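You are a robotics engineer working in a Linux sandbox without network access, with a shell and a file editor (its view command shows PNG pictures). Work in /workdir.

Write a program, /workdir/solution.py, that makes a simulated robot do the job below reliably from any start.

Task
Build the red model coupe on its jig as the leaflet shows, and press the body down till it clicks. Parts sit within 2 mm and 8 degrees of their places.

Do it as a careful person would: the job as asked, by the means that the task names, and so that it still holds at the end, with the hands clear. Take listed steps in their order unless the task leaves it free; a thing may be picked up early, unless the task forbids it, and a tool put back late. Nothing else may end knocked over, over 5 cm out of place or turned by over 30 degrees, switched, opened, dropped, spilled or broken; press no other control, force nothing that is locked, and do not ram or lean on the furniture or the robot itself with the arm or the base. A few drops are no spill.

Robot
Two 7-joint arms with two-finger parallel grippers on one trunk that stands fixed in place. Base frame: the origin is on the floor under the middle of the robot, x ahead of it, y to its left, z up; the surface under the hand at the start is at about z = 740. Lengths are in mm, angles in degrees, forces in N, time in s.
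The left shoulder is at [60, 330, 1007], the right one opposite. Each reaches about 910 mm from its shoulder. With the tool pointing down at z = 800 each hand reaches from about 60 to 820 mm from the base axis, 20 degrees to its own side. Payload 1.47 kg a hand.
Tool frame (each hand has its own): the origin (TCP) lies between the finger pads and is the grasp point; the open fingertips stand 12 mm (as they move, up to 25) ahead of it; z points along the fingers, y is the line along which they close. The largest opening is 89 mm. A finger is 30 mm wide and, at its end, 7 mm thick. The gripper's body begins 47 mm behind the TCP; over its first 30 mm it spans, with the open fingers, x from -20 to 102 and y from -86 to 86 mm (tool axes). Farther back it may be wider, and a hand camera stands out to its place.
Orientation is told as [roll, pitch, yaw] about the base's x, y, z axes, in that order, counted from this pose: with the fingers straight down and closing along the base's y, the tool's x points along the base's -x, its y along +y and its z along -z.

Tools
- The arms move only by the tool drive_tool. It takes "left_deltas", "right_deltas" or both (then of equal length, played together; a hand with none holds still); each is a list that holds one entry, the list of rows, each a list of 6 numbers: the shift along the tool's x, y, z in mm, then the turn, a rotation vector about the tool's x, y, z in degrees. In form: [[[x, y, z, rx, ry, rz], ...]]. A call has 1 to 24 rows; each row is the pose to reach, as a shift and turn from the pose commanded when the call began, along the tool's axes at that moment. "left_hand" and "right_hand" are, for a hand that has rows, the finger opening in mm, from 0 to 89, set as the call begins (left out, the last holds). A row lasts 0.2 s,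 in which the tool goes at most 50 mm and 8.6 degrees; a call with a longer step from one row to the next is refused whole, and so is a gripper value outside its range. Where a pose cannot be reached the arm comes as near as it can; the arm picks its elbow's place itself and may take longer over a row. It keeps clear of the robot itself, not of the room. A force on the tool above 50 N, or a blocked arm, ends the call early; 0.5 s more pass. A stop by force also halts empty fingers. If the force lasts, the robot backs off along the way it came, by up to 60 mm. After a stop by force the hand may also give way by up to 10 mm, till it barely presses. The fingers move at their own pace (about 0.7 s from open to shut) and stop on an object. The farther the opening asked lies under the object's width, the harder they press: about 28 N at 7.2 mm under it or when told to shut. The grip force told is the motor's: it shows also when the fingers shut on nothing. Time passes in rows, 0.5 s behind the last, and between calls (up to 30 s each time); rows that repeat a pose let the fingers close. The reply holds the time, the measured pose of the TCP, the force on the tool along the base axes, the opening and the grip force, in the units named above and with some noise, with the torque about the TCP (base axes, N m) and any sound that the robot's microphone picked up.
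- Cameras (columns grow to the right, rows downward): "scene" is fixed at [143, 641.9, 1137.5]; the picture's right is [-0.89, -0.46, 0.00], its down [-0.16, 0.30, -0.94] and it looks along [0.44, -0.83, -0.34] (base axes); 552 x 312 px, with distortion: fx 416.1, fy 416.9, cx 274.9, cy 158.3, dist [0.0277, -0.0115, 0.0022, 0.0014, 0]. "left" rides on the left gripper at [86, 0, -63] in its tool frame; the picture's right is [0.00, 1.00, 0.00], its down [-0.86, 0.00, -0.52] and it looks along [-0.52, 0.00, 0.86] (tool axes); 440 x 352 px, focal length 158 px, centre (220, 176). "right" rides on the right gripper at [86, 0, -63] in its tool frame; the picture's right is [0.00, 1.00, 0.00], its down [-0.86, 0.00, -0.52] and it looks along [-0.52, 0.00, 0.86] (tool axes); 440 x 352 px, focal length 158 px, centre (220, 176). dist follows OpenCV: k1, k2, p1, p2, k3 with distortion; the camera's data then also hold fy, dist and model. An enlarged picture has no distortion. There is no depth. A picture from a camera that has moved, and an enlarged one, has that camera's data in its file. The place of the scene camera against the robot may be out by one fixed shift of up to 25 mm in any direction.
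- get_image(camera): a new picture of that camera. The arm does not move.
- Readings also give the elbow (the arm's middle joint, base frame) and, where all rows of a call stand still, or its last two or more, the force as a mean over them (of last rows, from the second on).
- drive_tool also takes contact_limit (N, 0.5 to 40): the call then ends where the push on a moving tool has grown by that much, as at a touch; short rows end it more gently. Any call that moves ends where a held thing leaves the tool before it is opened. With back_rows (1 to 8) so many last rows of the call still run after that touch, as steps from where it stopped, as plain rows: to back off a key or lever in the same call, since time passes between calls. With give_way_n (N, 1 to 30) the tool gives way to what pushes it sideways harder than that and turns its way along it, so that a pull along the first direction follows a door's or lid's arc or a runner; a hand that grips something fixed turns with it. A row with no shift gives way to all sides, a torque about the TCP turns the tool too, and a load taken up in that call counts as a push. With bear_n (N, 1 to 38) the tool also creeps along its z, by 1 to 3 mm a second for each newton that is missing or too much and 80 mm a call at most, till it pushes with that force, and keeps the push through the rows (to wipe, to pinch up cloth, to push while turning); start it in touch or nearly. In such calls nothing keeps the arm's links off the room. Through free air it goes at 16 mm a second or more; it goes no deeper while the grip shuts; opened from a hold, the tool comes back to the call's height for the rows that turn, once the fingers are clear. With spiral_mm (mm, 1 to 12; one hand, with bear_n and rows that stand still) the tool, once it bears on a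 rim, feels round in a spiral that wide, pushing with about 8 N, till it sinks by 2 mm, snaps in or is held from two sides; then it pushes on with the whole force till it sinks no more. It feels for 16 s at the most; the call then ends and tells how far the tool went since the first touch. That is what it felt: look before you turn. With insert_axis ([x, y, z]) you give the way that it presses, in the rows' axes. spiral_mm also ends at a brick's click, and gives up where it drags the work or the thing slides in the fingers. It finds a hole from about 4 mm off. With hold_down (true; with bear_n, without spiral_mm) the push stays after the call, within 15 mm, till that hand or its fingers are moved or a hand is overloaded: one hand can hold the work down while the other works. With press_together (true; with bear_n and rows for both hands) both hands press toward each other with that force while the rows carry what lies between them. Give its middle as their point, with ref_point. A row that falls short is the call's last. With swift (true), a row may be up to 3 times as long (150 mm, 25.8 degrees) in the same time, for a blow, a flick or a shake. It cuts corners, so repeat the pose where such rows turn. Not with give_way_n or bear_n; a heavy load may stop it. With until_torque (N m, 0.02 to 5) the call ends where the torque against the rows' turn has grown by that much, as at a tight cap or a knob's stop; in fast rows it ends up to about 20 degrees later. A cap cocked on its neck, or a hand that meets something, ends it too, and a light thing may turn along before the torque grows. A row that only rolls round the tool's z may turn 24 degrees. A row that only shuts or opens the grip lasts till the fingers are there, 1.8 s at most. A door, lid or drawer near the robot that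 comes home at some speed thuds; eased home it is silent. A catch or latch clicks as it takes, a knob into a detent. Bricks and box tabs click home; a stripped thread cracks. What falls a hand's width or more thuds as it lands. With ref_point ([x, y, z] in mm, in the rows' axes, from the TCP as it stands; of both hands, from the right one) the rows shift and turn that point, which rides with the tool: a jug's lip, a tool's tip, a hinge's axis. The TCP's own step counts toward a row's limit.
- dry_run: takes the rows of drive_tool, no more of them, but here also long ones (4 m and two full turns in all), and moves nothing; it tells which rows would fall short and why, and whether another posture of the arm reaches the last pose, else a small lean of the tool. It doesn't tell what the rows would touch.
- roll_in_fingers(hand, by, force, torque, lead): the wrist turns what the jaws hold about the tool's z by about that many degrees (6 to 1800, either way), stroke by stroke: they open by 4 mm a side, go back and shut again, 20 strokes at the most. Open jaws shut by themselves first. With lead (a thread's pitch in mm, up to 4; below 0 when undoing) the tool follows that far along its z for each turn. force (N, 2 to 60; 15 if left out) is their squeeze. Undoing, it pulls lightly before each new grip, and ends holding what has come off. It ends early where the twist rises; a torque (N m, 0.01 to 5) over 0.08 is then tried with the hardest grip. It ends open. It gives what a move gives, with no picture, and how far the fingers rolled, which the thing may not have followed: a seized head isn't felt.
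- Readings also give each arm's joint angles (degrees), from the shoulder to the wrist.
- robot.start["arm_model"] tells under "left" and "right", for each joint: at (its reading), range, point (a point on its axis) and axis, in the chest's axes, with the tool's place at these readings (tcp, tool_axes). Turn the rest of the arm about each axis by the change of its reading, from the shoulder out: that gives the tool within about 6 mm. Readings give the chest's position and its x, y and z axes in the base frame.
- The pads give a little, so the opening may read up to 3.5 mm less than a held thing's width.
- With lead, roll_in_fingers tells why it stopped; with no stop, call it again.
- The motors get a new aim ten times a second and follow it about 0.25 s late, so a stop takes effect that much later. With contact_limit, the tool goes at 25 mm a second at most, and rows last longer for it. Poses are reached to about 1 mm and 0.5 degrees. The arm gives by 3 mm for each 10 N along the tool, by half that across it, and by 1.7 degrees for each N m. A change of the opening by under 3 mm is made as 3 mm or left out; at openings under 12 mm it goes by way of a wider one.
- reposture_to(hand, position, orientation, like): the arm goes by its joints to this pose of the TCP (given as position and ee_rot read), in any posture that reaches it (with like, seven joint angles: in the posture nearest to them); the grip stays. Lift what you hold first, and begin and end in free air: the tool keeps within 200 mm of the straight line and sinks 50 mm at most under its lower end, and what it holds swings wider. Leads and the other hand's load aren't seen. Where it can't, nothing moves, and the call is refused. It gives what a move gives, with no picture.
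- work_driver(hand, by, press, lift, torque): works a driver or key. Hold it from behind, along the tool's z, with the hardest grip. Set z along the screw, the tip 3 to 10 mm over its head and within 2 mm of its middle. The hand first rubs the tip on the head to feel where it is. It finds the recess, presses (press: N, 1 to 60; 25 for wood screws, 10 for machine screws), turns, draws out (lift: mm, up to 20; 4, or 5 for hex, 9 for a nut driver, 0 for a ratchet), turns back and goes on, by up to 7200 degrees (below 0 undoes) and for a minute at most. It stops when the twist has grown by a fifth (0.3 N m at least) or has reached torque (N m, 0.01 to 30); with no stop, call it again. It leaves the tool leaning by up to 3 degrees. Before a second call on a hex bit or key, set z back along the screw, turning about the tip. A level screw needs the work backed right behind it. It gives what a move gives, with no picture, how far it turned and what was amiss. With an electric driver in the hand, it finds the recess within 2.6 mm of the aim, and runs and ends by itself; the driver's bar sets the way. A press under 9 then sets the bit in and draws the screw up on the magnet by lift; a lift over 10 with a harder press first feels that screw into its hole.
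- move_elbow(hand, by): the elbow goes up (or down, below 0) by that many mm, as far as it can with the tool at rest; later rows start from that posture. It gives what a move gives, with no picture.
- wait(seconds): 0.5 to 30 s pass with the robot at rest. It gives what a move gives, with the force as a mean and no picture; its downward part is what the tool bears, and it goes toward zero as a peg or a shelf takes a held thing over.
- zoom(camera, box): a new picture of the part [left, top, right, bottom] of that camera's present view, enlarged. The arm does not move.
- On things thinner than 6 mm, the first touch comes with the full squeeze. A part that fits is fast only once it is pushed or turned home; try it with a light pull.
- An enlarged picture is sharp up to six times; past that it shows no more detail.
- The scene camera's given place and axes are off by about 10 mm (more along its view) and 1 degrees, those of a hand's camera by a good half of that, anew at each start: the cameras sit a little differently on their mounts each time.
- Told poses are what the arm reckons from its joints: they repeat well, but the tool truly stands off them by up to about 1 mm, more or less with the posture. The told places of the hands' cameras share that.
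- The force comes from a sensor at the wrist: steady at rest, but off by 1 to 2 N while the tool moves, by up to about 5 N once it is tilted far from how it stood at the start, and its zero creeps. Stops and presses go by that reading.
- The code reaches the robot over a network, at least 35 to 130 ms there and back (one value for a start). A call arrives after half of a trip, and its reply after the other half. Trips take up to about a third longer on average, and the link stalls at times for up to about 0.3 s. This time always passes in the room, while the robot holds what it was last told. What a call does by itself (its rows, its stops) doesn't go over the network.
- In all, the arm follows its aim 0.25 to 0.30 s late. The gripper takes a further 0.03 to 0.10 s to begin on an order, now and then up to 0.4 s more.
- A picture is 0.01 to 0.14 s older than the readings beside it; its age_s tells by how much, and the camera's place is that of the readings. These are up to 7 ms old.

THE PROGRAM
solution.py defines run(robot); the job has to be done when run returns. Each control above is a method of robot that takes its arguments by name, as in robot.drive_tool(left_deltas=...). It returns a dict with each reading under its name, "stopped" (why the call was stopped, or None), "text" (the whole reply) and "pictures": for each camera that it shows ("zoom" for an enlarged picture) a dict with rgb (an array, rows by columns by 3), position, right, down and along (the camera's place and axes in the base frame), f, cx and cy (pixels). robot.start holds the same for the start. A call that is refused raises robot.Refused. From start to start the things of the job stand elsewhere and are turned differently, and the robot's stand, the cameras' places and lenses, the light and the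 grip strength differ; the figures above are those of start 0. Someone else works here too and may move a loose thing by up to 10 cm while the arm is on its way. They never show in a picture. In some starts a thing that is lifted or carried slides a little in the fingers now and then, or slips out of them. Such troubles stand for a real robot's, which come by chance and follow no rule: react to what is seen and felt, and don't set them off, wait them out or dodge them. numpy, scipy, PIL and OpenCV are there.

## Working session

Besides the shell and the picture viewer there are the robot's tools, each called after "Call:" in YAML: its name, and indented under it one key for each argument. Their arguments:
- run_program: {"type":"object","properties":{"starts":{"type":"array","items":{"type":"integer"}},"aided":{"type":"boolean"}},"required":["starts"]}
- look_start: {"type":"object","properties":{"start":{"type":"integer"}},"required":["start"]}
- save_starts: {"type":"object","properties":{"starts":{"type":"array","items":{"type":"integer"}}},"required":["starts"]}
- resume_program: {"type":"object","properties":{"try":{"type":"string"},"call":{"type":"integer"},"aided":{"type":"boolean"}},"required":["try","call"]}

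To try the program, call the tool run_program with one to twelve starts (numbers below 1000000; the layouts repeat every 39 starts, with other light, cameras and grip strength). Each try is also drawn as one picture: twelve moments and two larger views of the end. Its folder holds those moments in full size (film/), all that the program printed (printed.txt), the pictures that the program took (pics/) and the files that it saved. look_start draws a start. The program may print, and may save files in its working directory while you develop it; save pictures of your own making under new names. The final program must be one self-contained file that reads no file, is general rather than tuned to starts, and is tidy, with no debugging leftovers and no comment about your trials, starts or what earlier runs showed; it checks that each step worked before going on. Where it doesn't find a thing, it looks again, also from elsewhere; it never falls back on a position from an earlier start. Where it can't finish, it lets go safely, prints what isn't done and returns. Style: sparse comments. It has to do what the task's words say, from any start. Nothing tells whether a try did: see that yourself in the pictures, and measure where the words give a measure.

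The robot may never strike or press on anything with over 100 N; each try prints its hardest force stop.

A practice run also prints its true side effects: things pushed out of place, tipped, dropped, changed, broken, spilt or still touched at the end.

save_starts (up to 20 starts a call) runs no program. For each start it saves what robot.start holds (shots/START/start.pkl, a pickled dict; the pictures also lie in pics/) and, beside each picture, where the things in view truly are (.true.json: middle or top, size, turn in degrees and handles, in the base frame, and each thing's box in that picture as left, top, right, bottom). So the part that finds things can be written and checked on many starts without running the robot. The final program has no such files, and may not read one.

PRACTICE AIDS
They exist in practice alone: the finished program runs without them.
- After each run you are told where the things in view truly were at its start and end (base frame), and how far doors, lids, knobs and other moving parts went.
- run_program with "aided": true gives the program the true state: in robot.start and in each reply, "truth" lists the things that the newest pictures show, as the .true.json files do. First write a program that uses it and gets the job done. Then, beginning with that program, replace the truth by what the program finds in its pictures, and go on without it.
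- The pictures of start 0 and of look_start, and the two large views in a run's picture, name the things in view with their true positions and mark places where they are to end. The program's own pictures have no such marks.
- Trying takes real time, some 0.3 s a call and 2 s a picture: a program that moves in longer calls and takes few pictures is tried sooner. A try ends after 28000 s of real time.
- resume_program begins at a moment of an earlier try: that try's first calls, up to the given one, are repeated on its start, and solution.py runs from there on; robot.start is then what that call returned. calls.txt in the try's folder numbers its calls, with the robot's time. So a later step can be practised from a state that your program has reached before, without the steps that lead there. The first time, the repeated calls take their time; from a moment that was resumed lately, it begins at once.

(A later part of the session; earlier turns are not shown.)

```bash
cd /workdir && cat src/g_find.py src/i_bench.py
```

```text
from f_kit import *  #DEV

# ---------------------------------------------------------------- finding the parts in overviews


def ramp(value, zero, one):
    return np.clip((value - zero) / (one - zero), 0, 1).astype(np.float32)


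def unlike(traits, usual, spreads):
    return np.sqrt(sum(((traits[..., i] - usual[..., i]) / spread) ** 2 for i, spread in enumerate(spreads)))


def true_up(view, jig):
    """Turns the camera a trifle, so that the mat and the pan show where they are."""
    def layout(step):
        return [(shape, view, view.pose @ inv(view.pose @ turn(*step)) @ jig) for shape in (MAT, PAN)]
    view.pose = view.pose @ turn(*adjust(layout, [0.1] * 3, (3.5, 2.5, 1.5, 1.1)))


def map_paints(view, jig):
    """Marks, paint by paint, what stands out from the mat and the table."""
    on_board = view.silhouette(BOARD.solids[:1], jig)
    inner = cv2.erode(view.silhouette(MAT.solids, jig).astype(np.uint8), disc(7)) > 0
    view.credit = np.where(view.silhouette(BOARD.solids[:1], jig, 3) & ~inner, 0.35, 1).astype(np.float32)
    mat = on_board & greenish(view.plain)
    traits = cv2.transform(view.plain, np.array([[1, -1, 0], [0, 1, -1], [1 / 3] * 3]))
    bare, usual = (mat, MAT_TRAITS) if mat.mean() > 0.05 else (~on_board, WOOD_TRAITS)
    traits += np.float32(usual) - np.median(traits[bare][::11], axis=0)
    small, table = traits[::6, ::6], ~on_board[::6, ::6]
    wood = np.median(small[table], axis=0) if table.any() else np.zeros(3)
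    for spread in ((0.05, 0.08, 0.4), (0.04, 0.07, 0.15)):
        weight = (table * np.exp(-unlike(small, wood, spread) ** 2) + 1e-5)[..., None] * np.ones(3)
        wood = cv2.GaussianBlur(small * weight, (0, 0), 6) / cv2.GaussianBlur(weight, (0, 0), 6)
    odd_wood = ramp(unlike(traits, cv2.resize(np.float32(wood), view.size), (0.1, 0.16, 0.25)), 0.6, 1.2)
    odd_mat = ramp(unlike(traits, np.float32(MAT_TRAITS), (0.2, 0.25, 0.8)), 0.7, 1.2)
    odd = np.where(inner, odd_mat, np.minimum(odd_mat, odd_wood))
    odd = cv2.morphologyEx(cv2.morphologyEx(odd, cv2.MORPH_CLOSE, disc(3)), cv2.MORPH_OPEN, disc(7))
    view.paints = np.array([to_bytes(odd * math.prod(ramp(np.minimum(traits[..., i] - low, high - traits[..., i]), -0.1, 0)
                                                     for i, (low, high) in enumerate(ranges))) for ranges in PAINTS.values()])
    view.paints[:, view.silhouette(BOARD.solids[1:], jig, 2)] = 0
    for finger, pose in view.source.blockers:
        view.paints[:, view.silhouette(finger.solids[:5], pose, 12)] = 0


def account_for(views, shape, pose):
    """Keeps a known thing from being taken for another."""
    for view in views:
        view.paints[:, view.silhouette(shape.solids, pose, 3)] = 0
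        view.blockers.append((shape, pose))


def discount(view, shape, pose, paint):
    """Lets a known thing's own edges and paint count for less, so that what lies on it stands out."""
    index = shape.edges_seen(apply(inv(pose), view.eye), len(shape.points))
    for pixel in view.project(apply(pose, shape.points[index])).round().astype(int).tolist():
        cv2.circle(view.credit, pixel, 1, 0.4, -1)
    own = view.silhouette(shape.solids, pose, 2)
    view.paints[paint, own] = view.paints[paint, own] * (1 - 0.7 * view.paints[paint, own].sum() / max(255 * own.sum(), 1))
    view.blockers.append((shape, shift(z=-1.0) @ pose))


def find_leaflet(views, jig):
    foot = jig @ shift(0, BOARD_BOUNDS[1, 1] + 40, TABLE_Z)
    guesses = [foot @ shift(x, y) @ turn(z=90 + yaw) for x in range(-120, 121, 40) for y in (-20, 20) for yaw in np.arange(-8, 8, 0.7)]
    fits = [refine(LEAFLET_FOOT, views, pose, (5, 3, 2), (10, 10, 0.01, 0.01, 0.01, 2))
            for pose in search(LEAFLET_FOOT, views, guesses, lattice(20, 2), 1.6, 6)]
    return max(fits, key=lambda pose: edge_support(LEAFLET_FOOT, views, pose) * paint_support(LEAFLET_FOOT, views, pose))


def likely_spots(kind, views, jig, apart):
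    """Where the overviews show most of the kind's paint, best first and so many radii apart."""
    grid = apply(jig, np.dstack(np.meshgrid(np.arange(-620, 620, 2.0), np.arange(-420, 360, 2.0), MAT_Z + kind.shape.middle[2])))
    total = count = 0
    for view in views:
        pixels = view.project(grid)
        inside = ((pixels > 0) & (pixels < view.size - 1)).all(2)
        total, count = total + sample(view.paints[kind.paint], pixels) / 255 * inside, count + inside
    radius = kind.shape.radius
    area = cv2.GaussianBlur(cv2.filter2D(4 * total / np.maximum(count, 1), -1, disc(int(radius) + 1).astype(float)), (0, 0), radius / 8)
    while area.max() > 0.15 * radius ** 2:
        spot = grid.reshape(-1, 3)[area.argmax()]
        area[norm(grid - spot, axis=2) < apart * radius] = 0
        yield spot


def attitudes(kind, stances):
    """The stances at every yaw that makes a difference."""
    found = []
    for stance, yaw in itertools.product(stances, np.arange(0, 360, min(12, 260 / kind.shape.radius))):
        attitude = turn(z=yaw) @ stance
        if not found or np.einsum("sij,aij->sa", attitude @ kind.symmetries[1:], found).max(initial=0) < 3.982:
            found.append(attitude)
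    return found


def ways_to_lie(kind, stances, spot, jig):
    """The poses that a part may have at a spot: on the mat, the table or the pan, or slanted over the board's edge."""
    local, radius = apply(inv(jig), spot), kind.shape.radius
    beyond = beyond_board(local)
    floors = ((MAT_Z, beyond.max() < 15), (TABLE_Z, beyond.max() > -10), (0, abs(local[0]) < 95 and abs(local[1]) < 38))
    rests = [(np.eye(4), z) for z, possible in floors if possible]
    for axis in np.flatnonzero((abs(beyond - 5) < radius) & (beyond.max() < radius + 5)):
        outward = np.eye(3)[axis] * np.sign(local[axis])
        rests += [(turn(*np.cross(UP, outward) * slant), TABLE_Z) for slant in (7, 15, 25, 37, 50) if slant < 900 / radius]
    return [jig @ kind.lying(slope @ attitude, np.r_[local[:2], z]) for attitude in attitudes(kind, stances) for slope, z in rests]


def fits_on_heap(kind, spot, views, things, level):
    """Likely poses of a part that lies near the spot, at any slant, on whatever is there."""
    shape, corner, shifts = kind.shape, spot[:2] - 120, lattice(8, 1.3)
    cloud = np.vstack([apply(pose, other.cloud) for other, pose in things])
    relief = np.full((240, 240), level, np.float32)
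    np.maximum.at(relief, tuple((cloud[:, :2] - corner).clip(0, 239).astype(int).T), cloud[:, 2])
    relief = cv2.morphologyEx(relief, cv2.MORPH_CLOSE, disc(7))

    def lifts(pose):
        points = apply(pose, shape.cloud[::len(shape.cloud) // 120])
        return (relief[tuple((points[:, None, :2] + shifts[:, :2] - corner).astype(int).T)] - points[:, 2]).max(1)

    slopes = [turn(*apply(turn(z=way), [slant, 0, 0])) for slant in range(0, 50, 14) for way in np.arange(0, 360, 840 / max(slant, 1))]
    top = np.r_[spot[:2], relief[110:130, 110:130].max()]
    poses = [kind.lying(slope @ attitude, top) for attitude in attitudes(kind, kind.stances) for slope in slopes]
    steepest = copy.copy(max(views, key=lambda view: unit(view.eye - spot)[2]))
    steepest.blockers, steepest.source = [], None
    poses = search(shape, views, search(shape, [steepest], poses, shifts, 1.0, 250, lifts), lattice(2, 1, (-2, 0, 2, 4)), 0.8, 14)
    return [refine(shape, views, pose, (3, 2, 1.5, 1, 0.6), most=200) for pose in poses]


def paint_support(shape, views, pose):
    """The view that shows the paint best counts most, since a shiny part may mirror the table."""
    values = []
    for view in views:
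        index = shape.skin_seen(apply(inv(pose), view.eye))
        index = index[view.shows(apply(pose, shape.skin[index]))]
        column, row = view.project(apply(pose, shape.skin[index])).round().astype(int).T
        values.append(view.paints[shape.paint[index], row, column] * 0.7 + view.paints[-1, row, column] * 0.3)
    shares = [some.sum() / 255 / (len(some) + 2) for some in [np.concatenate(values)] + values]
    return (shares[0] + max(shares)) / 2


def likeness(kind, views, pose):
    """From 0 to 1: edges where they are due, the right paints inside the outline, and none just outside it."""
    shape = kind.shape
    rings = [view.silhouette(shape.solids, pose, 8) & ~view.silhouette(shape.solids, pose, 2) for view in views]
    spilt = np.mean([view.paints[kind.paint][ring].sum() / max(255 * ring.sum(), 1) for view, ring in zip(views, rings)])
    return edge_support(shape, views, pose) * paint_support(shape, views, pose) ** 1.5 * (1 - spilt)


def fit_at(kind, stances, spot, views, jig):
    shape = kind.shape
    views = sorted((view for view in views if view.shows(spot[None], 20)[0]), key=lambda view: norm(view.project(spot) - view.size / 2))[:2]
    if not views:
        return 0.0, shift(*spot)
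    guesses = search(shape, views, ways_to_lie(kind, stances, spot, jig), lattice(7 + 0.3 * shape.radius, 1.3), 0.9, 6)
    fits = [refine(shape, views, pose, (2.5, 2, 1.5, 1), (3, 3, 2, 6, 6, 8), 200) for pose in guesses]
    return max(((likeness(kind, views, pose) * (1 if kind.upright(pose) else 0.75), pose) for pose in fits), key=lambda fit: fit[0])


def clash(shape, pose, other, other_pose):
    near = norm(apply(pose, shape.middle) - apply(other_pose, other.middle)) < shape.radius + other.radius
    return near and (other.distance(apply(inv(other_pose) @ pose, shape.skin[:300])) < 1).mean() > 0.15


def find_parts(wanted, views, jig, ruled_out=()):
    """(kind, pose) for as many of the wanted kinds as the views show: the plainest finds first, fallen parts last."""
    wanted, found = list(wanted), []

    def candidates(kind, stances, apart, spare):
        spots = (spot for spot in likely_spots(kind, views, jig, apart)
                 if not any(other is kind and norm((spot - place)[:2]) < kind.shape.radius for other, place in ruled_out))
        return [(kind, *fit_at(kind, stances, spot, views, jig)) for spot in itertools.islice(spots, wanted.count(kind) + spare)]

    def accept(fits, least):
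        for kind, score, pose in sorted(fits, key=lambda fit: -fit[1] * fit[0].shape.radius ** 0.5):
            if score > least and kind in wanted and not any(clash(kind.shape, pose, other.shape, at) for other, at in found):
                wanted.remove(kind)
                found.append((kind, pose))
                account_for(views, kind.shape, pose)
                find_parts.scores[id(pose)] = (score, least)  #DEV

    find_parts.scores = {}  #DEV
    for apart, spare, least in ((1.1, 2, 0.27), (0.6, 7, 0.2), (1.1, 16, 0.2)):
        for rivals in PLAINEST_FIRST:
            accept([fit for kind in rivals if kind in wanted for fit in candidates(kind, kind.stances[:1], apart, spare)], least)
    accept([fit for kind in dict.fromkeys(wanted) for fit in candidates(kind, kind.stances, 1.1, 4)], 0.06)
    return found
from h_plan import *  #DEV

# ---------------------------------------------------------------- looking over the bench

# For one survey after another, from the board's middle and to either side: the camera's x and y, and the y that it looks at
STATIONS = [((10, 300, 190), (-130, 70, 190)),
            ((-20, 440, 380), (-160, 320, 190), (10, 90, 190)), ((-160, 440, 380), (10, 300, 190), (-130, 70, 190))]
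LEAST_GAIN = 60  # of a part that is truly there, over three close views


def note(*_): pass  #DEV


class Bench:
    """Both arms and the table. One arm works while the other waits aside."""

    def __init__(self, robot):
        self.arms = [Arm(robot, side) for side in ("right", "left")]
        self.table = Table()
        self.stations = itertools.chain(STATIONS[:1], itertools.cycle(STATIONS[1:]))

    def park(self, arm):
        spot = tool_pose([330, 440 * arm.sign, 980])
        spot = self.table.cleared(arm, tool_pose(spot[:3, 3], arm.bearing(spot) + np.clip(arm.wrist_turn(arm.pose), 70, 290)))
        if norm((arm.pose - spot)[:3, 3]) > 20:
            self.table.travel(arm, spot)

    def make_way(self, arm):
        self.park(self.arms[arm is self.arms[0]])

    def go(self, arm, tool, opening=None):
        self.make_way(arm)
        self.table.travel(arm, tool, opening)

    def nearer_arm(self, point):
        return self.arms[int(point[1] > 0)]

    def set_up(self):
        table = self.table
        for arm in self.arms[::-1]:
            self.make_way(arm)
            tries = (calibrate(table, arm, find_jig(table, arm) if table.jig is None else table.jig) for _ in range(3))
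            jig = next((jig for jig in tries if jig is not None), None)
            if jig is None:
                raise Stuck(f"the {arm.side} camera does not make out the floor pan")
            if table.jig is None:
                table.jig = jig
            arm.offset = (table.jig - jig)[:3, 3]

    def look_down(self, eye, patch, half):
        arm = self.nearer_arm(eye)
        self.go(arm, vantage(self.table, arm, eye, patch + lattice(half - 30, 40))[1], WIDEST)
        view = overview(arm, patch[:2] - half, patch[:2] + half, patch[2])
        true_up(view, self.table.jig)
        map_paints(view, self.table.jig)
        return view

    def survey(self, wanted, ruled_out):
        """Finds the loose parts anew, from other places each time."""
        table = self.table
        middle = apply(table.jig, np.r_[BOARD_BOUNDS.mean(0), MAT_Z])
        stations = sorted((dy * side, aside * side, dx) for dx, dy, aside in next(self.stations) for side in SIDES)
        views = [self.look_down(middle + [dx, dy, 400], middle + [-40, aside, 5], 270) for dy, aside, dx in stations]
        if table.leaflet is None:
            table.leaflet = find_leaflet(views, table.jig)
        table.parts = [part for part in table.parts if part.step]
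        for shape, pose in table.things():
            if shape is not BOARD:
                account_for(views, shape, pose)
        table.parts += [Part(kind, pose) for kind, pose in find_parts(wanted, views, table.jig, ruled_out)]
        print("survey", *[p.kind.name[:4] + "%d,%d" % tuple(p.middle[:2]) for p in table.parts if not p.step])  #DEV
        return views

    def rummage(self, kind, last_seen):
        """Yields what may be a part of this kind that has fallen onto the car or close by it."""
        table, shape = self.table, kind.shape
        middle = apply(table.jig, 10 * UP)
        views = [self.look_down(middle + [dx, dy, 250], middle, 170) for dx, dy in ((10, -90), (-90, 0), (10, 90))]
        for view, (other, pose) in itertools.product(views, table.things()):
            if other is not BOARD:
                discount(view, other, pose, kind.paint)
        spots = [spot for spot in likely_spots(kind, views, table.jig @ shift(z=25), 16 / shape.radius) if table.near_car(spot)]
        for spot in spots[:2] + sorted(spots[2:], key=lambda spot: norm((spot - last_seen)[:2]))[:16]:
            pose = max(fits_on_heap(kind, spot, views, table.things(), table.level), key=lambda fit: edge_gain(shape, views, fit))
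            print("rummage", spot.round(), apply(pose, shape.middle).round(), round(edge_gain(shape, views, pose)), edge_support(shape, views, pose).round(2))  #DEV
            if edge_support(shape, views, pose) > 0.45:
                table.parts.append(Part(kind, pose))
                yield table.parts[-1]

    def viewpoints(self, arm, part):
        """Poses from which the camera sees the part close by, with the direction to the camera and a cost for each."""
        lens, options = arm.lens, []
        points = apply(part.pose, part.shape.skin[:30])
        for azimuth, slant in itertools.product(range(0, 360, 30), (20, 40)):
            direction = apply(turn(z=azimuth) @ turn(y=-slant), UP)
            for distance, aside, pitch in itertools.product((125, 160, 220), (0, -50, 50, -90, 90), (0, 20, -15, 40)):
                tool = arm.viewpoint(part.middle + direction * (distance + part.shape.radius), azimuth + aside, pitch)
                lens.pose, lens.blockers = tool @ CAMERA, [(FINGER, pose) for pose in finger_poses(tool, WIDEST)]
                if arm.strain(tool) < 0.7 and self.table.admits(arm, tool) and lens.shows(points, 25).all():
                    lens.blockers = self.table.things(part)
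                    options.append((tool, direction, distance / 400 + abs(aside) / 600 - lens.shows(points + 1.5 * UP).mean()))
                    break
        return options

    def look_at(self, arm, part, border):
        view = arm.look(apply(part.pose, part.shape.corners), border)
        return self.table.hiding(view, part.shape, part.pose)

    def tour(self, part, count, arm=None):
        """Takes a camera to places close by the part, in directions well apart; yields the arm at each."""
        first = arm or self.nearer_arm(part.middle)
        taken = []
        for arm in sorted(self.arms, key=lambda other: other is not first):
            options = self.viewpoints(arm, part) if len(taken) < count else []
            while options and len(taken) < count:
                costs = [cost + abs(arm.wrist_turn(tool) - arm.wrist_turn(arm.pose)) / 1500 + direction[2]
                         + 3 * sum(np.exp(-angle(direction, other) / 25) for other in taken) for tool, direction, cost in options]
                tool, direction, _ = options.pop(int(np.argmin(costs)))
                with suppress(OutOfReach):
                    self.go(arm, tool, WIDEST)
                    taken.append(direction)
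                    yield arm
        if not taken:
            raise Setback(f"no camera gets near the {part.kind.name}")

    def examine(self, part):
        """Settles how the part lies; tells whether it is there at all."""
        kind, shape, jig = part.kind, part.shape, self.table.jig
        views = [self.look_at(arm, part, 14) for arm in self.tour(part, 3)]
        guesses = [search(shape, views, [part.pose @ twin], lattice(7, 0.7, (-2, 0, 2)), 0.5, 1)[0] for twin in [np.eye(4)] + kind.twins]
        for stance in kind.stances:
            guesses += search(shape, views, ways_to_lie(kind, [stance], part.middle, jig), lattice(7, 0.7), 0.6, 2)
        fits = [refine(shape, views, pose, (2, 1.5, 1, 0.6, 0.4), most=250) for pose in guesses]
        if max(edge_gain(shape, views, pose) for pose in fits) < 2 * LEAST_GAIN:
            fits += fits_on_heap(kind, part.middle, views, self.table.things(part), self.table.level)
        scores = [edge_gain(shape, views, pose) * (1 + 0.05 * kind.upright(pose)) for pose in fits]
        part.pose = fits[int(np.argmax(scores))]
        part.clarity = edge_support(shape, views, part.pose)
        print("examine", kind.name, np.sort(np.round(scores).astype(int))[::-1][:5], part.clarity.round(2), part.middle.round(1), round(angle(part.pose[:3, 2], UP)))  #DEV
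        note("examine", views, part)  #DEV
        return part.clarity > 0.4 and max(scores) > LEAST_GAIN
```

```bash
cd /workdir && cat src/k_build.py src/f_kit.py
```

```text
from j_hands import *  #DEV

# ---------------------------------------------------------------- building

ROOF = (0, 0, 40.6)  # on the body, between its catches
HARDEST_PRESS = 42.0  # N
SPIRAL = np.array([apply(turn(z=450 * radius), [radius, 0, 0])[:2] for radius in 0.4 * np.sqrt(np.arange(1, 33))])


def leeway(kind):
    """How far over its place a part may stand once it is put there; the body rests on its catches."""
    return 2.8 if kind is BODY else 1.5


def in_place(kind, miss):
    return norm(miss[:2]) < 1.9 and abs(miss[2]) < leeway(kind) and norm(miss[3:]) < 6


class Builder(Hands):
    def __init__(self, robot):
        super().__init__(robot)
        self.refusal = robot.Refused
        self.clicked = False

    def steps_left(self):
        return [step for step in STEPS if not any(part.step == step for part in self.table.parts)]

    def base(self, step):
        """The shape and the pose of what the step's part goes on."""
        return next(((part.shape, part.pose) for part in self.table.parts if part.step and part.kind is step.base), (PAN, self.table.jig))

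    def goal(self, step):
        return self.base(step)[1] @ shift(*step.place)

    def candidates(self, kind):
        """What may be a part of this kind: where it was last seen, on the car, and anywhere on the table."""
        table, ruled_out = self.table, []
        last_seen = next((part.middle for part in table.loose(kind)), np.zeros(3))
        yield from table.loose(kind)[:1]
        for surveys in range(3):
            if surveys == (0 if table.near_car(last_seen) else 1):
                yield from self.rummage(kind, last_seen)
            views = self.survey([step.kind for step in self.steps_left()], ruled_out)
            for _ in range(3):
                for part in table.loose(kind):
                    ruled_out.append((kind, part.middle))
                    yield part
                table.parts += [Part(*found) for found in find_parts([kind], views, table.jig, ruled_out)]

    def locate(self, kind):
        for part in self.candidates(kind):
            if self.examine(part):
                return part
            self.table.parts.remove(part)
        raise Stuck(f"no {kind.name} was found")

    def sight(self, arm, step):
        """Trues the arm's readings against what the part goes on, close by its place."""
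        (shape, pose), goal = self.base(step), self.goal(step)
        near = shape.points[norm(shape.points - step.place, axis=1) < step.kind.shape.radius + 35]
        view = self.table.hiding(arm.look(apply(pose, near), 4), shape, pose)
        seen = best_fit(shape, [view], [shift(z=z) @ pose for z in (0, -1, 1)], lattice(3, 0.5), (1, 1, 0.6, 0.01, 0.01, 0.1))
        got, due = edge_tally(shape, [view], seen)
        print("sight", (apply(seen, step.place) - goal[:3, 3]).round(1), round(got), round(got / due, 2))  #DEV
        note("sight", [view], self.hold.part, seen=seen, base=step.base and step.base.name)  #DEV
        if got > max(0.3 * due, 20):
            error, ray = apply(seen, step.place) - goal[:3, 3], unit(goal[:3, 3] - view.eye)
            arm.offset = arm.offset - error + 0.6 * ray * error[2] / ray[2]  # one picture tells little of the height

    def headroom(self, part, goal):
        """How far over its goal the part is clear of what stands there."""
        low, high = part.shape.corners.min(0), part.shape.corners.max(0)
        points = np.vstack([apply(inv(goal) @ pose, shape.cloud) for shape, pose in self.table.things(part)])
        beneath = ((points > low - 2) & (points < high + 2))[:, :2].all(1)
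        return max(points[beneath, 2].max(initial=low[2]) - low[2], 5)

    def feel_for_hole(self, arm, tool):
        """Slides the part, bearing lightly on what stopped it, along a spiral; gives the shift at which it sinks."""
        level, unloaded = (arm.pose - tool)[2, 3], arm.force
        for pair in SPIRAL.reshape(-1, 2, 2):
            if not arm.drive([shift(*aside, level - 1.3) @ tool for aside in pair[[0, 1, 1]]]) or norm((arm.force - unloaded)[:2]) > TOUCH:
                print("   feel held", level.round(1), pair[1].round(1), (arm.force - unloaded).round(1))  #DEV
                break
            if (arm.pose - tool)[2, 3] < level - 0.7:
                print("   feel sank", level.round(1), pair[1].round(1), (arm.pose - tool)[:3, 3].round(1))  #DEV
                return (arm.pose - tool)[:2, 3]
        return None

    def lower(self, arm, tool, headroom):
        tool = shift(*0.25 * unit((arm.shoulder - tool[:3, 3])[:2])) @ tool  # a push bends the arm outward
        for height in (8, 5, 2):
            if not arm.move(shift(z=headroom + height) @ tool, stride=4, contact_limit=TOUCH):
                return
            arm.arrive()
        for _ in range(3):
            arm.move(shift(z=-0.3) @ tool, stride=1, contact_limit=0.75 * TOUCH)
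            height, kind = (arm.pose - tool)[2, 3], self.hold.part.kind
            caught = height > leeway(kind) and not self.hold.lost and not (kind is AXLE and height > 8)  # a tyre would tip the pan
            aside = self.feel_for_hole(arm, tool) if caught else None
            if aside is None:
                return
            tool = shift(*aside) @ tool

    def fit(self, plan, step):
        """Lowers the held part into its place and lets go; tells whether that worked from this grip."""
        hold = self.hold
        arm, part = hold.arm, hold.part
        headroom = self.headroom(part, plan.goal)
        offsets = iter((0, -1.2, 1.2, 0))  # toward the camera, the way in which its pictures tell least
        for _ in range(4):
            cost, tool = plan.fitting(arm, hold.held, hold.width)
            if cost > REGRIP_COST + 1 and cost >= plan.setting_down(arm, hold.held, hold.width, self.free_spot(part))[0]:
                return False
            if not close(arm.pose, shift(z=headroom + 9) @ tool, 8, 10):
                try:
                    self.go(arm, shift(z=headroom + 9) @ tool)
                except OutOfReach:
                    continue
            hold.set(hold.held)
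            self.sight(arm, step)
            self.look_in_hand()
            now, tool = plan.fitting(arm, hold.held, hold.width)
            if now > cost + 3 or not close(arm.pose, shift(z=headroom + 9) @ tool, 20, 20):
                continue
            self.lower(arm, shift(*next(offsets) * unit(tool[:2, 0])) @ tool, headroom)
            self.look_in_hand()
            miss = misplacement(part.kind, part.pose, plan.goal)
            print("miss", round(now, 1), miss.round(1), arm.force)  #DEV
            if norm(miss[:2]) < 2.8 and miss[2] < leeway(part.kind) and norm(miss[3:]) < 6:
                self.release()
                return True
            arm.move(shift(z=headroom + 9) @ tool, stride=4)
        return False

    def sits(self, part, step, views):
        """Whether the views show the part in its place."""
        shape, pose = self.base(step)
        seen = refine(shape, [self.table.hiding(view, shape, pose) for view in views], pose, (1.2, 0.8, 0.5), (0.3, 0.3, 0.3, 0.01, 0.01, 0.05))
        goal = seen @ shift(*step.place)
        views = [self.table.hiding(view, part.shape, part.pose) for view in views]
        fit = best_fit(part.shape, views, [goal, part.pose], lattice(3, 0.5, (-1, 0, 1, 2, 4)), (2, 2, 2, 4, 4, 4))
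        miss, support = misplacement(part.kind, fit, goal), edge_support(part.shape, views, fit)
        print("check", part.kind.name[:5], miss.round(1), support.round(2), "base", (seen - pose)[:3, 3].round(1))  #DEV
        was, part.pose = part.pose, fit; note("check", views, part); part.pose = was  #DEV
        if support < 0.6 * part.clarity or not in_place(part.kind, miss):
            return False
        part.pose = pose @ inv(seen) @ fit
        return True

    def check(self, part, step, arm=None):
        return any(self.sits(part, step, [self.look_at(eye, part, 16) for eye in self.tour(part, count, arm)]) for count in (2, 3))

    def review(self):
        """Looks over the fitted parts that still show; one that was knocked out of place counts as loose again."""
        fitted = sorted((part for part in self.table.parts if part.step), key=lambda part: STEPS.index(part.step))
        for part in [part for part in fitted if part.kind is BODY] or fitted:
            if part.step and not self.check(part, part.step):
                was = part.pose, part.clarity
                found = self.examine(part)
                if in_place(part.kind, misplacement(part.kind, part.pose, self.goal(part.step))) or not found and part.clarity > 0.45:
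                    part.pose, part.clarity = was
                    continue
                print(f"The {part.kind.name} is out of its place.")
                for other in [part] + [other for other in fitted if other.step and other.step.base is part.kind]:
                    other.step = None
                self.table.parts.sort(key=lambda other: other is part)

    def press(self, body):
        """Presses on the roof with shut fingers, harder and harder, till the body clicks."""
        for along in (0, 8, -10):
            if any("snap" in arm.heard or "click" in arm.heard for arm in self.arms):
                break
            roof = apply(body.pose @ shift(along), ROOF)
            options = [(arm, arm.eased(tool_pose(roof + UP * tip_reach(0), heading(body.pose[:3, 1]) + way), roof)) for arm in self.arms for way in (0, 180)]
            arm, tool = min(options, key=lambda option: option[0].strain(option[1]) + lean_of(option[1]) + norm(option[0].pose - option[1]) / 500)
            self.go(arm, shift(z=25) @ tool, 0)
            arm.move(shift(z=3) @ tool, stride=5, contact_limit=TOUCH)
            unloaded = arm.force
            for _ in range(30):
                push = arm.force - unloaded
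                if "snap" in arm.heard or "click" in arm.heard or push[2] > HARDEST_PRESS or not arm.drive([shift(*0.3 * push[:2], -1.5) @ arm.aim] * 2):
                    break
            print("press", arm.side, push.round(1), arm.heard, (arm.pose - tool)[:3, 3].round(1))  #DEV
            arm.move(tool, shift(z=15) @ tool, stride=4)
        self.clicked = any("snap" in arm.heard or "click" in arm.heard for arm in self.arms)

    def obstacle(self, plan):
        """A loose part that lies where the plan's part or the fingers have to go."""
        cloud = apply(plan.goal, plan.part.shape.cloud)
        gaps = {part: part.shape.distance(apply(inv(part.pose), cloud)).min() for part in self.table.parts if not part.step and part is not plan.part}
        limit = 1.5 if plan.direct.min() < 8 else 30
        return min((part for part in gaps if gaps[part] < limit and part.middle[2] < self.table.jig[2, 3] + 8), key=gaps.get, default=None)

    def put_aside(self, part, wary):
        if not self.examine(part):
            self.table.parts.remove(part)
            return
        plan = Plan(self.table, self.arms, part, part.kind.lying(np.eye(4), self.free_spot(part)))
        self.pick(plan, wary)
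        self.set_down(plan)

    def carry_out(self, step, wary):
        print("=====", step.kind.name)  #DEV
        part = self.locate(step.kind)
        miss = misplacement(part.kind, part.pose, self.goal(step))
        arm = None
        if not (norm(miss[:3]) < 3.5 and self.check(part, step) or in_place(part.kind, miss)):
            for other in self.arms:
                other.heard = ""
            plan = Plan(self.table, self.arms, part, self.goal(step))
            if obstacle := self.obstacle(plan):
                print("note obstacle", obstacle.kind.name)  #DEV
                return self.put_aside(obstacle, wary)
            square = self.pick(plan, wary)
            arm = self.hold.arm
            if not (square and self.fit(plan, step)):
                self.set_down(plan)
                return
            if not self.check(part, step, arm):
                self.review()
                raise Setback(f"the {part.kind.name} does not sit in its place")
        if part.kind is BODY:
            self.press(part)
            if not self.clicked:
                raise Stuck("the body does not click")
            self.check(part, step, arm)
        part.step = step
        if [left.kind for left in self.steps_left()[:1]] == [BODY]:
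            self.review()

    def build(self):
        self.set_up()
        tries = dict.fromkeys(STEPS, 0)
        while self.steps_left():
            step = self.steps_left()[0]
            tries[step] += 1
            if tries[step] > 9:
                raise Stuck(f"the {step.kind.name} could not be fitted")
            try:
                self.carry_out(step, tries[step] % 3 != 0)
            except (Setback, self.refusal) as setback:
                print(f"Trying again: {setback}.")
                self.let_go()

    def clear_hands(self):
        self.let_go()
        for arm in sorted(self.arms, key=lambda arm: -arm.sign * arm.pose[1, 3]):
            with suppress(Setback):
                self.park(arm)


def run(robot):
    builder = Builder(robot)
    try:
        builder.build()
        print("The coupe is built and its body has clicked home.")
    except (Stuck, Setback, robot.Refused) as trouble:
        print(f"Not done: {trouble}. Still to be fitted: {', '.join(step.kind.name for step in builder.steps_left())}.")
    builder.clear_hands()
from e_cal import *  #DEV

# ---------------------------------------------------------------- the kit

HALF_TURN = turn(z=180)


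def righting(up):
    """The least turn that makes this direction point up."""
    return turn(*unit(np.cross(up, UP) + [1e-6, 0, 0]) * angle(up, UP))


class Kind:
    """A sort of part. Its symmetries leave it the same; its twins only look nearly the same.

    A hold is the axis along which the fingers close, the block that they close on, and a cost."""

    def __init__(self, name, shape, paint, holds, symmetries=(), twins=(), from_behind=0.0):
        self.name, self.shape, self.paint, self.holds = name, shape, list(PAINTS).index(paint), holds
        self.from_behind = from_behind  # the cost of a grip that shows the camera only the part's back
        self.symmetries = np.array([np.eye(4), *symmetries])
        spins = np.array([untwist(symmetry)[3:] for symmetry in self.symmetries])
        self.turns_that_matter = ~((abs(spins) > 1) & (norm(spins, axis=1, keepdims=True) < 20)).any(0)
        self.twins = [shift(*shape.middle) @ twin @ shift(*-shape.middle) for twin in twins]
        self.centre = shape.skin.mean(0)
        faces = np.unique(ConvexHull(shape.corners).equations.round(4), axis=0)
        self.face_ups, self.face_heights = -faces[:, :3], -(faces[:, :3] @ self.centre + faces[:, 3])
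        self.ups = np.array([UP])  # the ways in which it can lie, upright first
        for up in self.face_ups[self.settled(np.vstack([np.eye(3)[:2], -np.eye(3)]))]:
            if (self.symmetries[:, :3, :3] @ up @ self.ups.T).max() < 0.95:
                self.ups = np.vstack([self.ups, up])
        self.stances = [righting(up) for up in self.ups]
        self.stance_of_face = (self.face_ups @ self.symmetries[:, :3, :3] @ self.ups.T).max(0).argmax(1)

    def settled(self, ups):
        """The face that it comes to lie on, let go with each of these ways up."""
        first, onward = ((ways @ (self.face_ups.T / self.face_heights)).argmax(-1) for ways in (ups, self.face_ups))
        return onward[onward[onward[onward]]][first]

    def upright(self, pose):
        return (pose @ self.symmetries)[:, 2, 2].max() > 0.8

    def toppled(self, pose):
        """The pose that it tips into when it is let go on a level top."""
        foot = min(apply(pose, self.shape.corners), key=lambda corner: corner[2])
        return shift(*foot) @ righting(pose[:3, :3] @ self.face_ups[self.settled(pose[2, :3])]) @ shift(*-foot) @ pose

    def lying(self, attitude, spot):
        """The pose with the middle over the spot and the lowest point level with it."""
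        return shift(*spot - np.r_[apply(attitude, self.shape.middle)[:2], apply(attitude, self.shape.corners)[:, 2].min()]) @ attitude

    @cached_property
    def grips(self):
        """The tool's poses in the part's frame, with the width and the cost of each."""
        tools, widths, costs = [], [], []
        for axis, block, penalty in self.holds:
            frame = shift(*block.mean(0)) @ dict(x=turn(z=90), y=turn(), z=turn(x=90))[axis] @ DOWN
            length, width, height = np.ptp(apply(inv(frame), block), axis=0)
            face = apply(frame, lattice(7, 1)[:, [0, 2, 1]] / 15 * [length, 0, height])
            for pitch, flip in itertools.product([0] if len(self.symmetries) > 30 else range(0, 360, 15), (0, 180)):
                turned = frame @ turn(y=pitch) @ turn(z=flip)
                x, _, z = apply(inv(turned), face).T
                for side, depth in itertools.product((0, -4, 4, -7, 7, -10, 10, -14, 14), np.arange(z.min() + 3, z.max() + 4, max(1.2, z.max() / 4))):
                    covered = (abs(x - side) < 14.5) & (z < depth - 0.7) & (z > depth - 34)
                    area = covered.mean() * length * height
                    if area > min(20, 0.5 * length * height):
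                        lever = norm((face[covered].mean(0) - block.mean(0))[:2])
                        tools.append(turned @ shift(side, 0, depth - tip_reach(width)))
                        widths.append(width)
                        costs.append(penalty + 6 / np.sqrt(area) + 0.08 * lever + 0.01 * abs(side))
        tools = np.array(tools)
        return self.unhindered(tools, np.array(widths), costs + self.from_behind * ((tools @ CAMERA)[:, 0, 3] < 0), 1.3)

    def unhindered(self, tools, widths, costs, deeper):
        """Those grips in which the open fingers, even so much deeper, stay off the part itself."""
        free = np.ones(len(tools), bool)
        for width in set(widths):
            free[widths == width] = room_around(tools[widths == width] @ shift(z=deeper), hand_boxes(width + 3, width + 3), self.shape.cloud) > 0.5
        return tools[free], widths[free], costs[free]


AXLE = Kind("wheel set", axle_shape(), "black",
            [("y", box(-9, 9, -38.5, 38.5, -9, 9), 0), ("y", box(-9, 9, 28.5, 38.5, -12, 12), 3), ("x", box(-13, 13, 29.5, 37.5, -3, 3), 3)],
            [turn(z=way) @ turn(y=roll) for way in (0, 180) for roll in range(0, 360, 10)][1:])
ENGINE = Kind("engine", engine_shape(), "steel",
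              [("x", box(-18.3, 19.3, -12, 12, 5, 14.5), 0), ("y", box(-14, 14, -20.35, 20.35, 8.5, 14.5), 0)], twins=[HALF_TURN])
PLENUM = Kind("plenum", plenum_shape(), "steel", [(axis, box(-15.05, 15.05, -5.55, 5.55, 0, 9), cost) for axis, cost in zip("xyz", (0, 1, 1))],
              [HALF_TURN])
SILENCER = Kind("silencer", silencer_shape(), "bronze",
                [("y", box(-5.5, 5.5, -21.05, 21.05, 0, 12), 0), ("x", box(-7.4, 5.55, -21, 21, 0, 12), 1.5), ("z", box(-5.5, 5.5, -21, 21, 0, 12), 1)],
                twins=[HALF_TURN])
SPARE = Kind("spare wheel", spare_shape(), "yellow", [("y", box(-4, 4, -11, 11, 0.5, 7.5), 0), ("z", box(-8, 8, -8, 8, 0, 8), 1)],
             [turn(z=yaw) for yaw in range(15, 360, 15)])
TUB = Kind("tub", tub_shape(), "red", [("y", box(-18, 18, -32.25, 32.25, 0, 14), 0), ("x", box(-33.95, 33.95, -20, 20, 0, 9.7), 0.3)])
SEAT = Kind("seat", seat_shape(), "tan",
            [("y", box(-16.5, -13.5, -6.8, 6.8, 22.5, 30), 0), ("y", box(-12, -8, -9.05, 9.05, 5, 20), 0), ("y", box(-11, 11, -9.65, 9.65, 0, 4), 0.3),
             ("z", box(-2, 10, -9, 9, 0, 5.8), 1.5)], from_behind=1.5)
DASHBOARD = Kind("dashboard", dashboard_shape(), "red",
                 [("y", box(-6, 6, -29, 29, 0, 8.9), 0), ("x", box(-6.05, 6.05, -25, 6, 0, 8.9), 1), ("z", box(-6, 6, -25, 6, 0, 8.9), 1.5)])
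BODY = Kind("body", body_shape(), "red", [("y", box(-12, 20, -39.8, 39.8, 7, 21), 0)])
WING = Kind("wing", wing_shape(), "black", [("y", box(-8.8, 7.8, -34.08, 34.08, 4.1, 12.7), 0), ("x", box(-7.9, 7.3, -20, 20, 6, 10.7), 3)],
            twins=[HALF_TURN])
PLAINEST_FIRST = [[BODY], [TUB], [DASHBOARD], [SPARE], [SEAT], [ENGINE], [WING], [AXLE], [SILENCER, PLENUM]]

Step = namedtuple("Step", "kind base place")  # a part, the part that it goes on (None: the floor pan) and its place there
STEPS = [Step(AXLE, None, (-51, 0, 4.2)), Step(AXLE, None, (56, 0, 4.2)), Step(ENGINE, None, (-53.25, 0, 0.2)),
         Step(PLENUM, ENGINE, (0.4, 10, 14.9)), Step(PLENUM, ENGINE, (0.4, -10, 14.9)), Step(SILENCER, None, (-82, 0, 0)),
         Step(SPARE, None, (75, 0, 0.3)), Step(TUB, None, (3, 0, 0)), Step(SEAT, TUB, (-8.05, 16, 1.8)), Step(SEAT, TUB, (-8.05, -16, 1.8)),
         Step(DASHBOARD, TUB, (25.55, 0, 9.8)), Step(BODY, None, (0, 0, -1.7)), Step(WING, BODY, (-80, 0, 31.4))]
```

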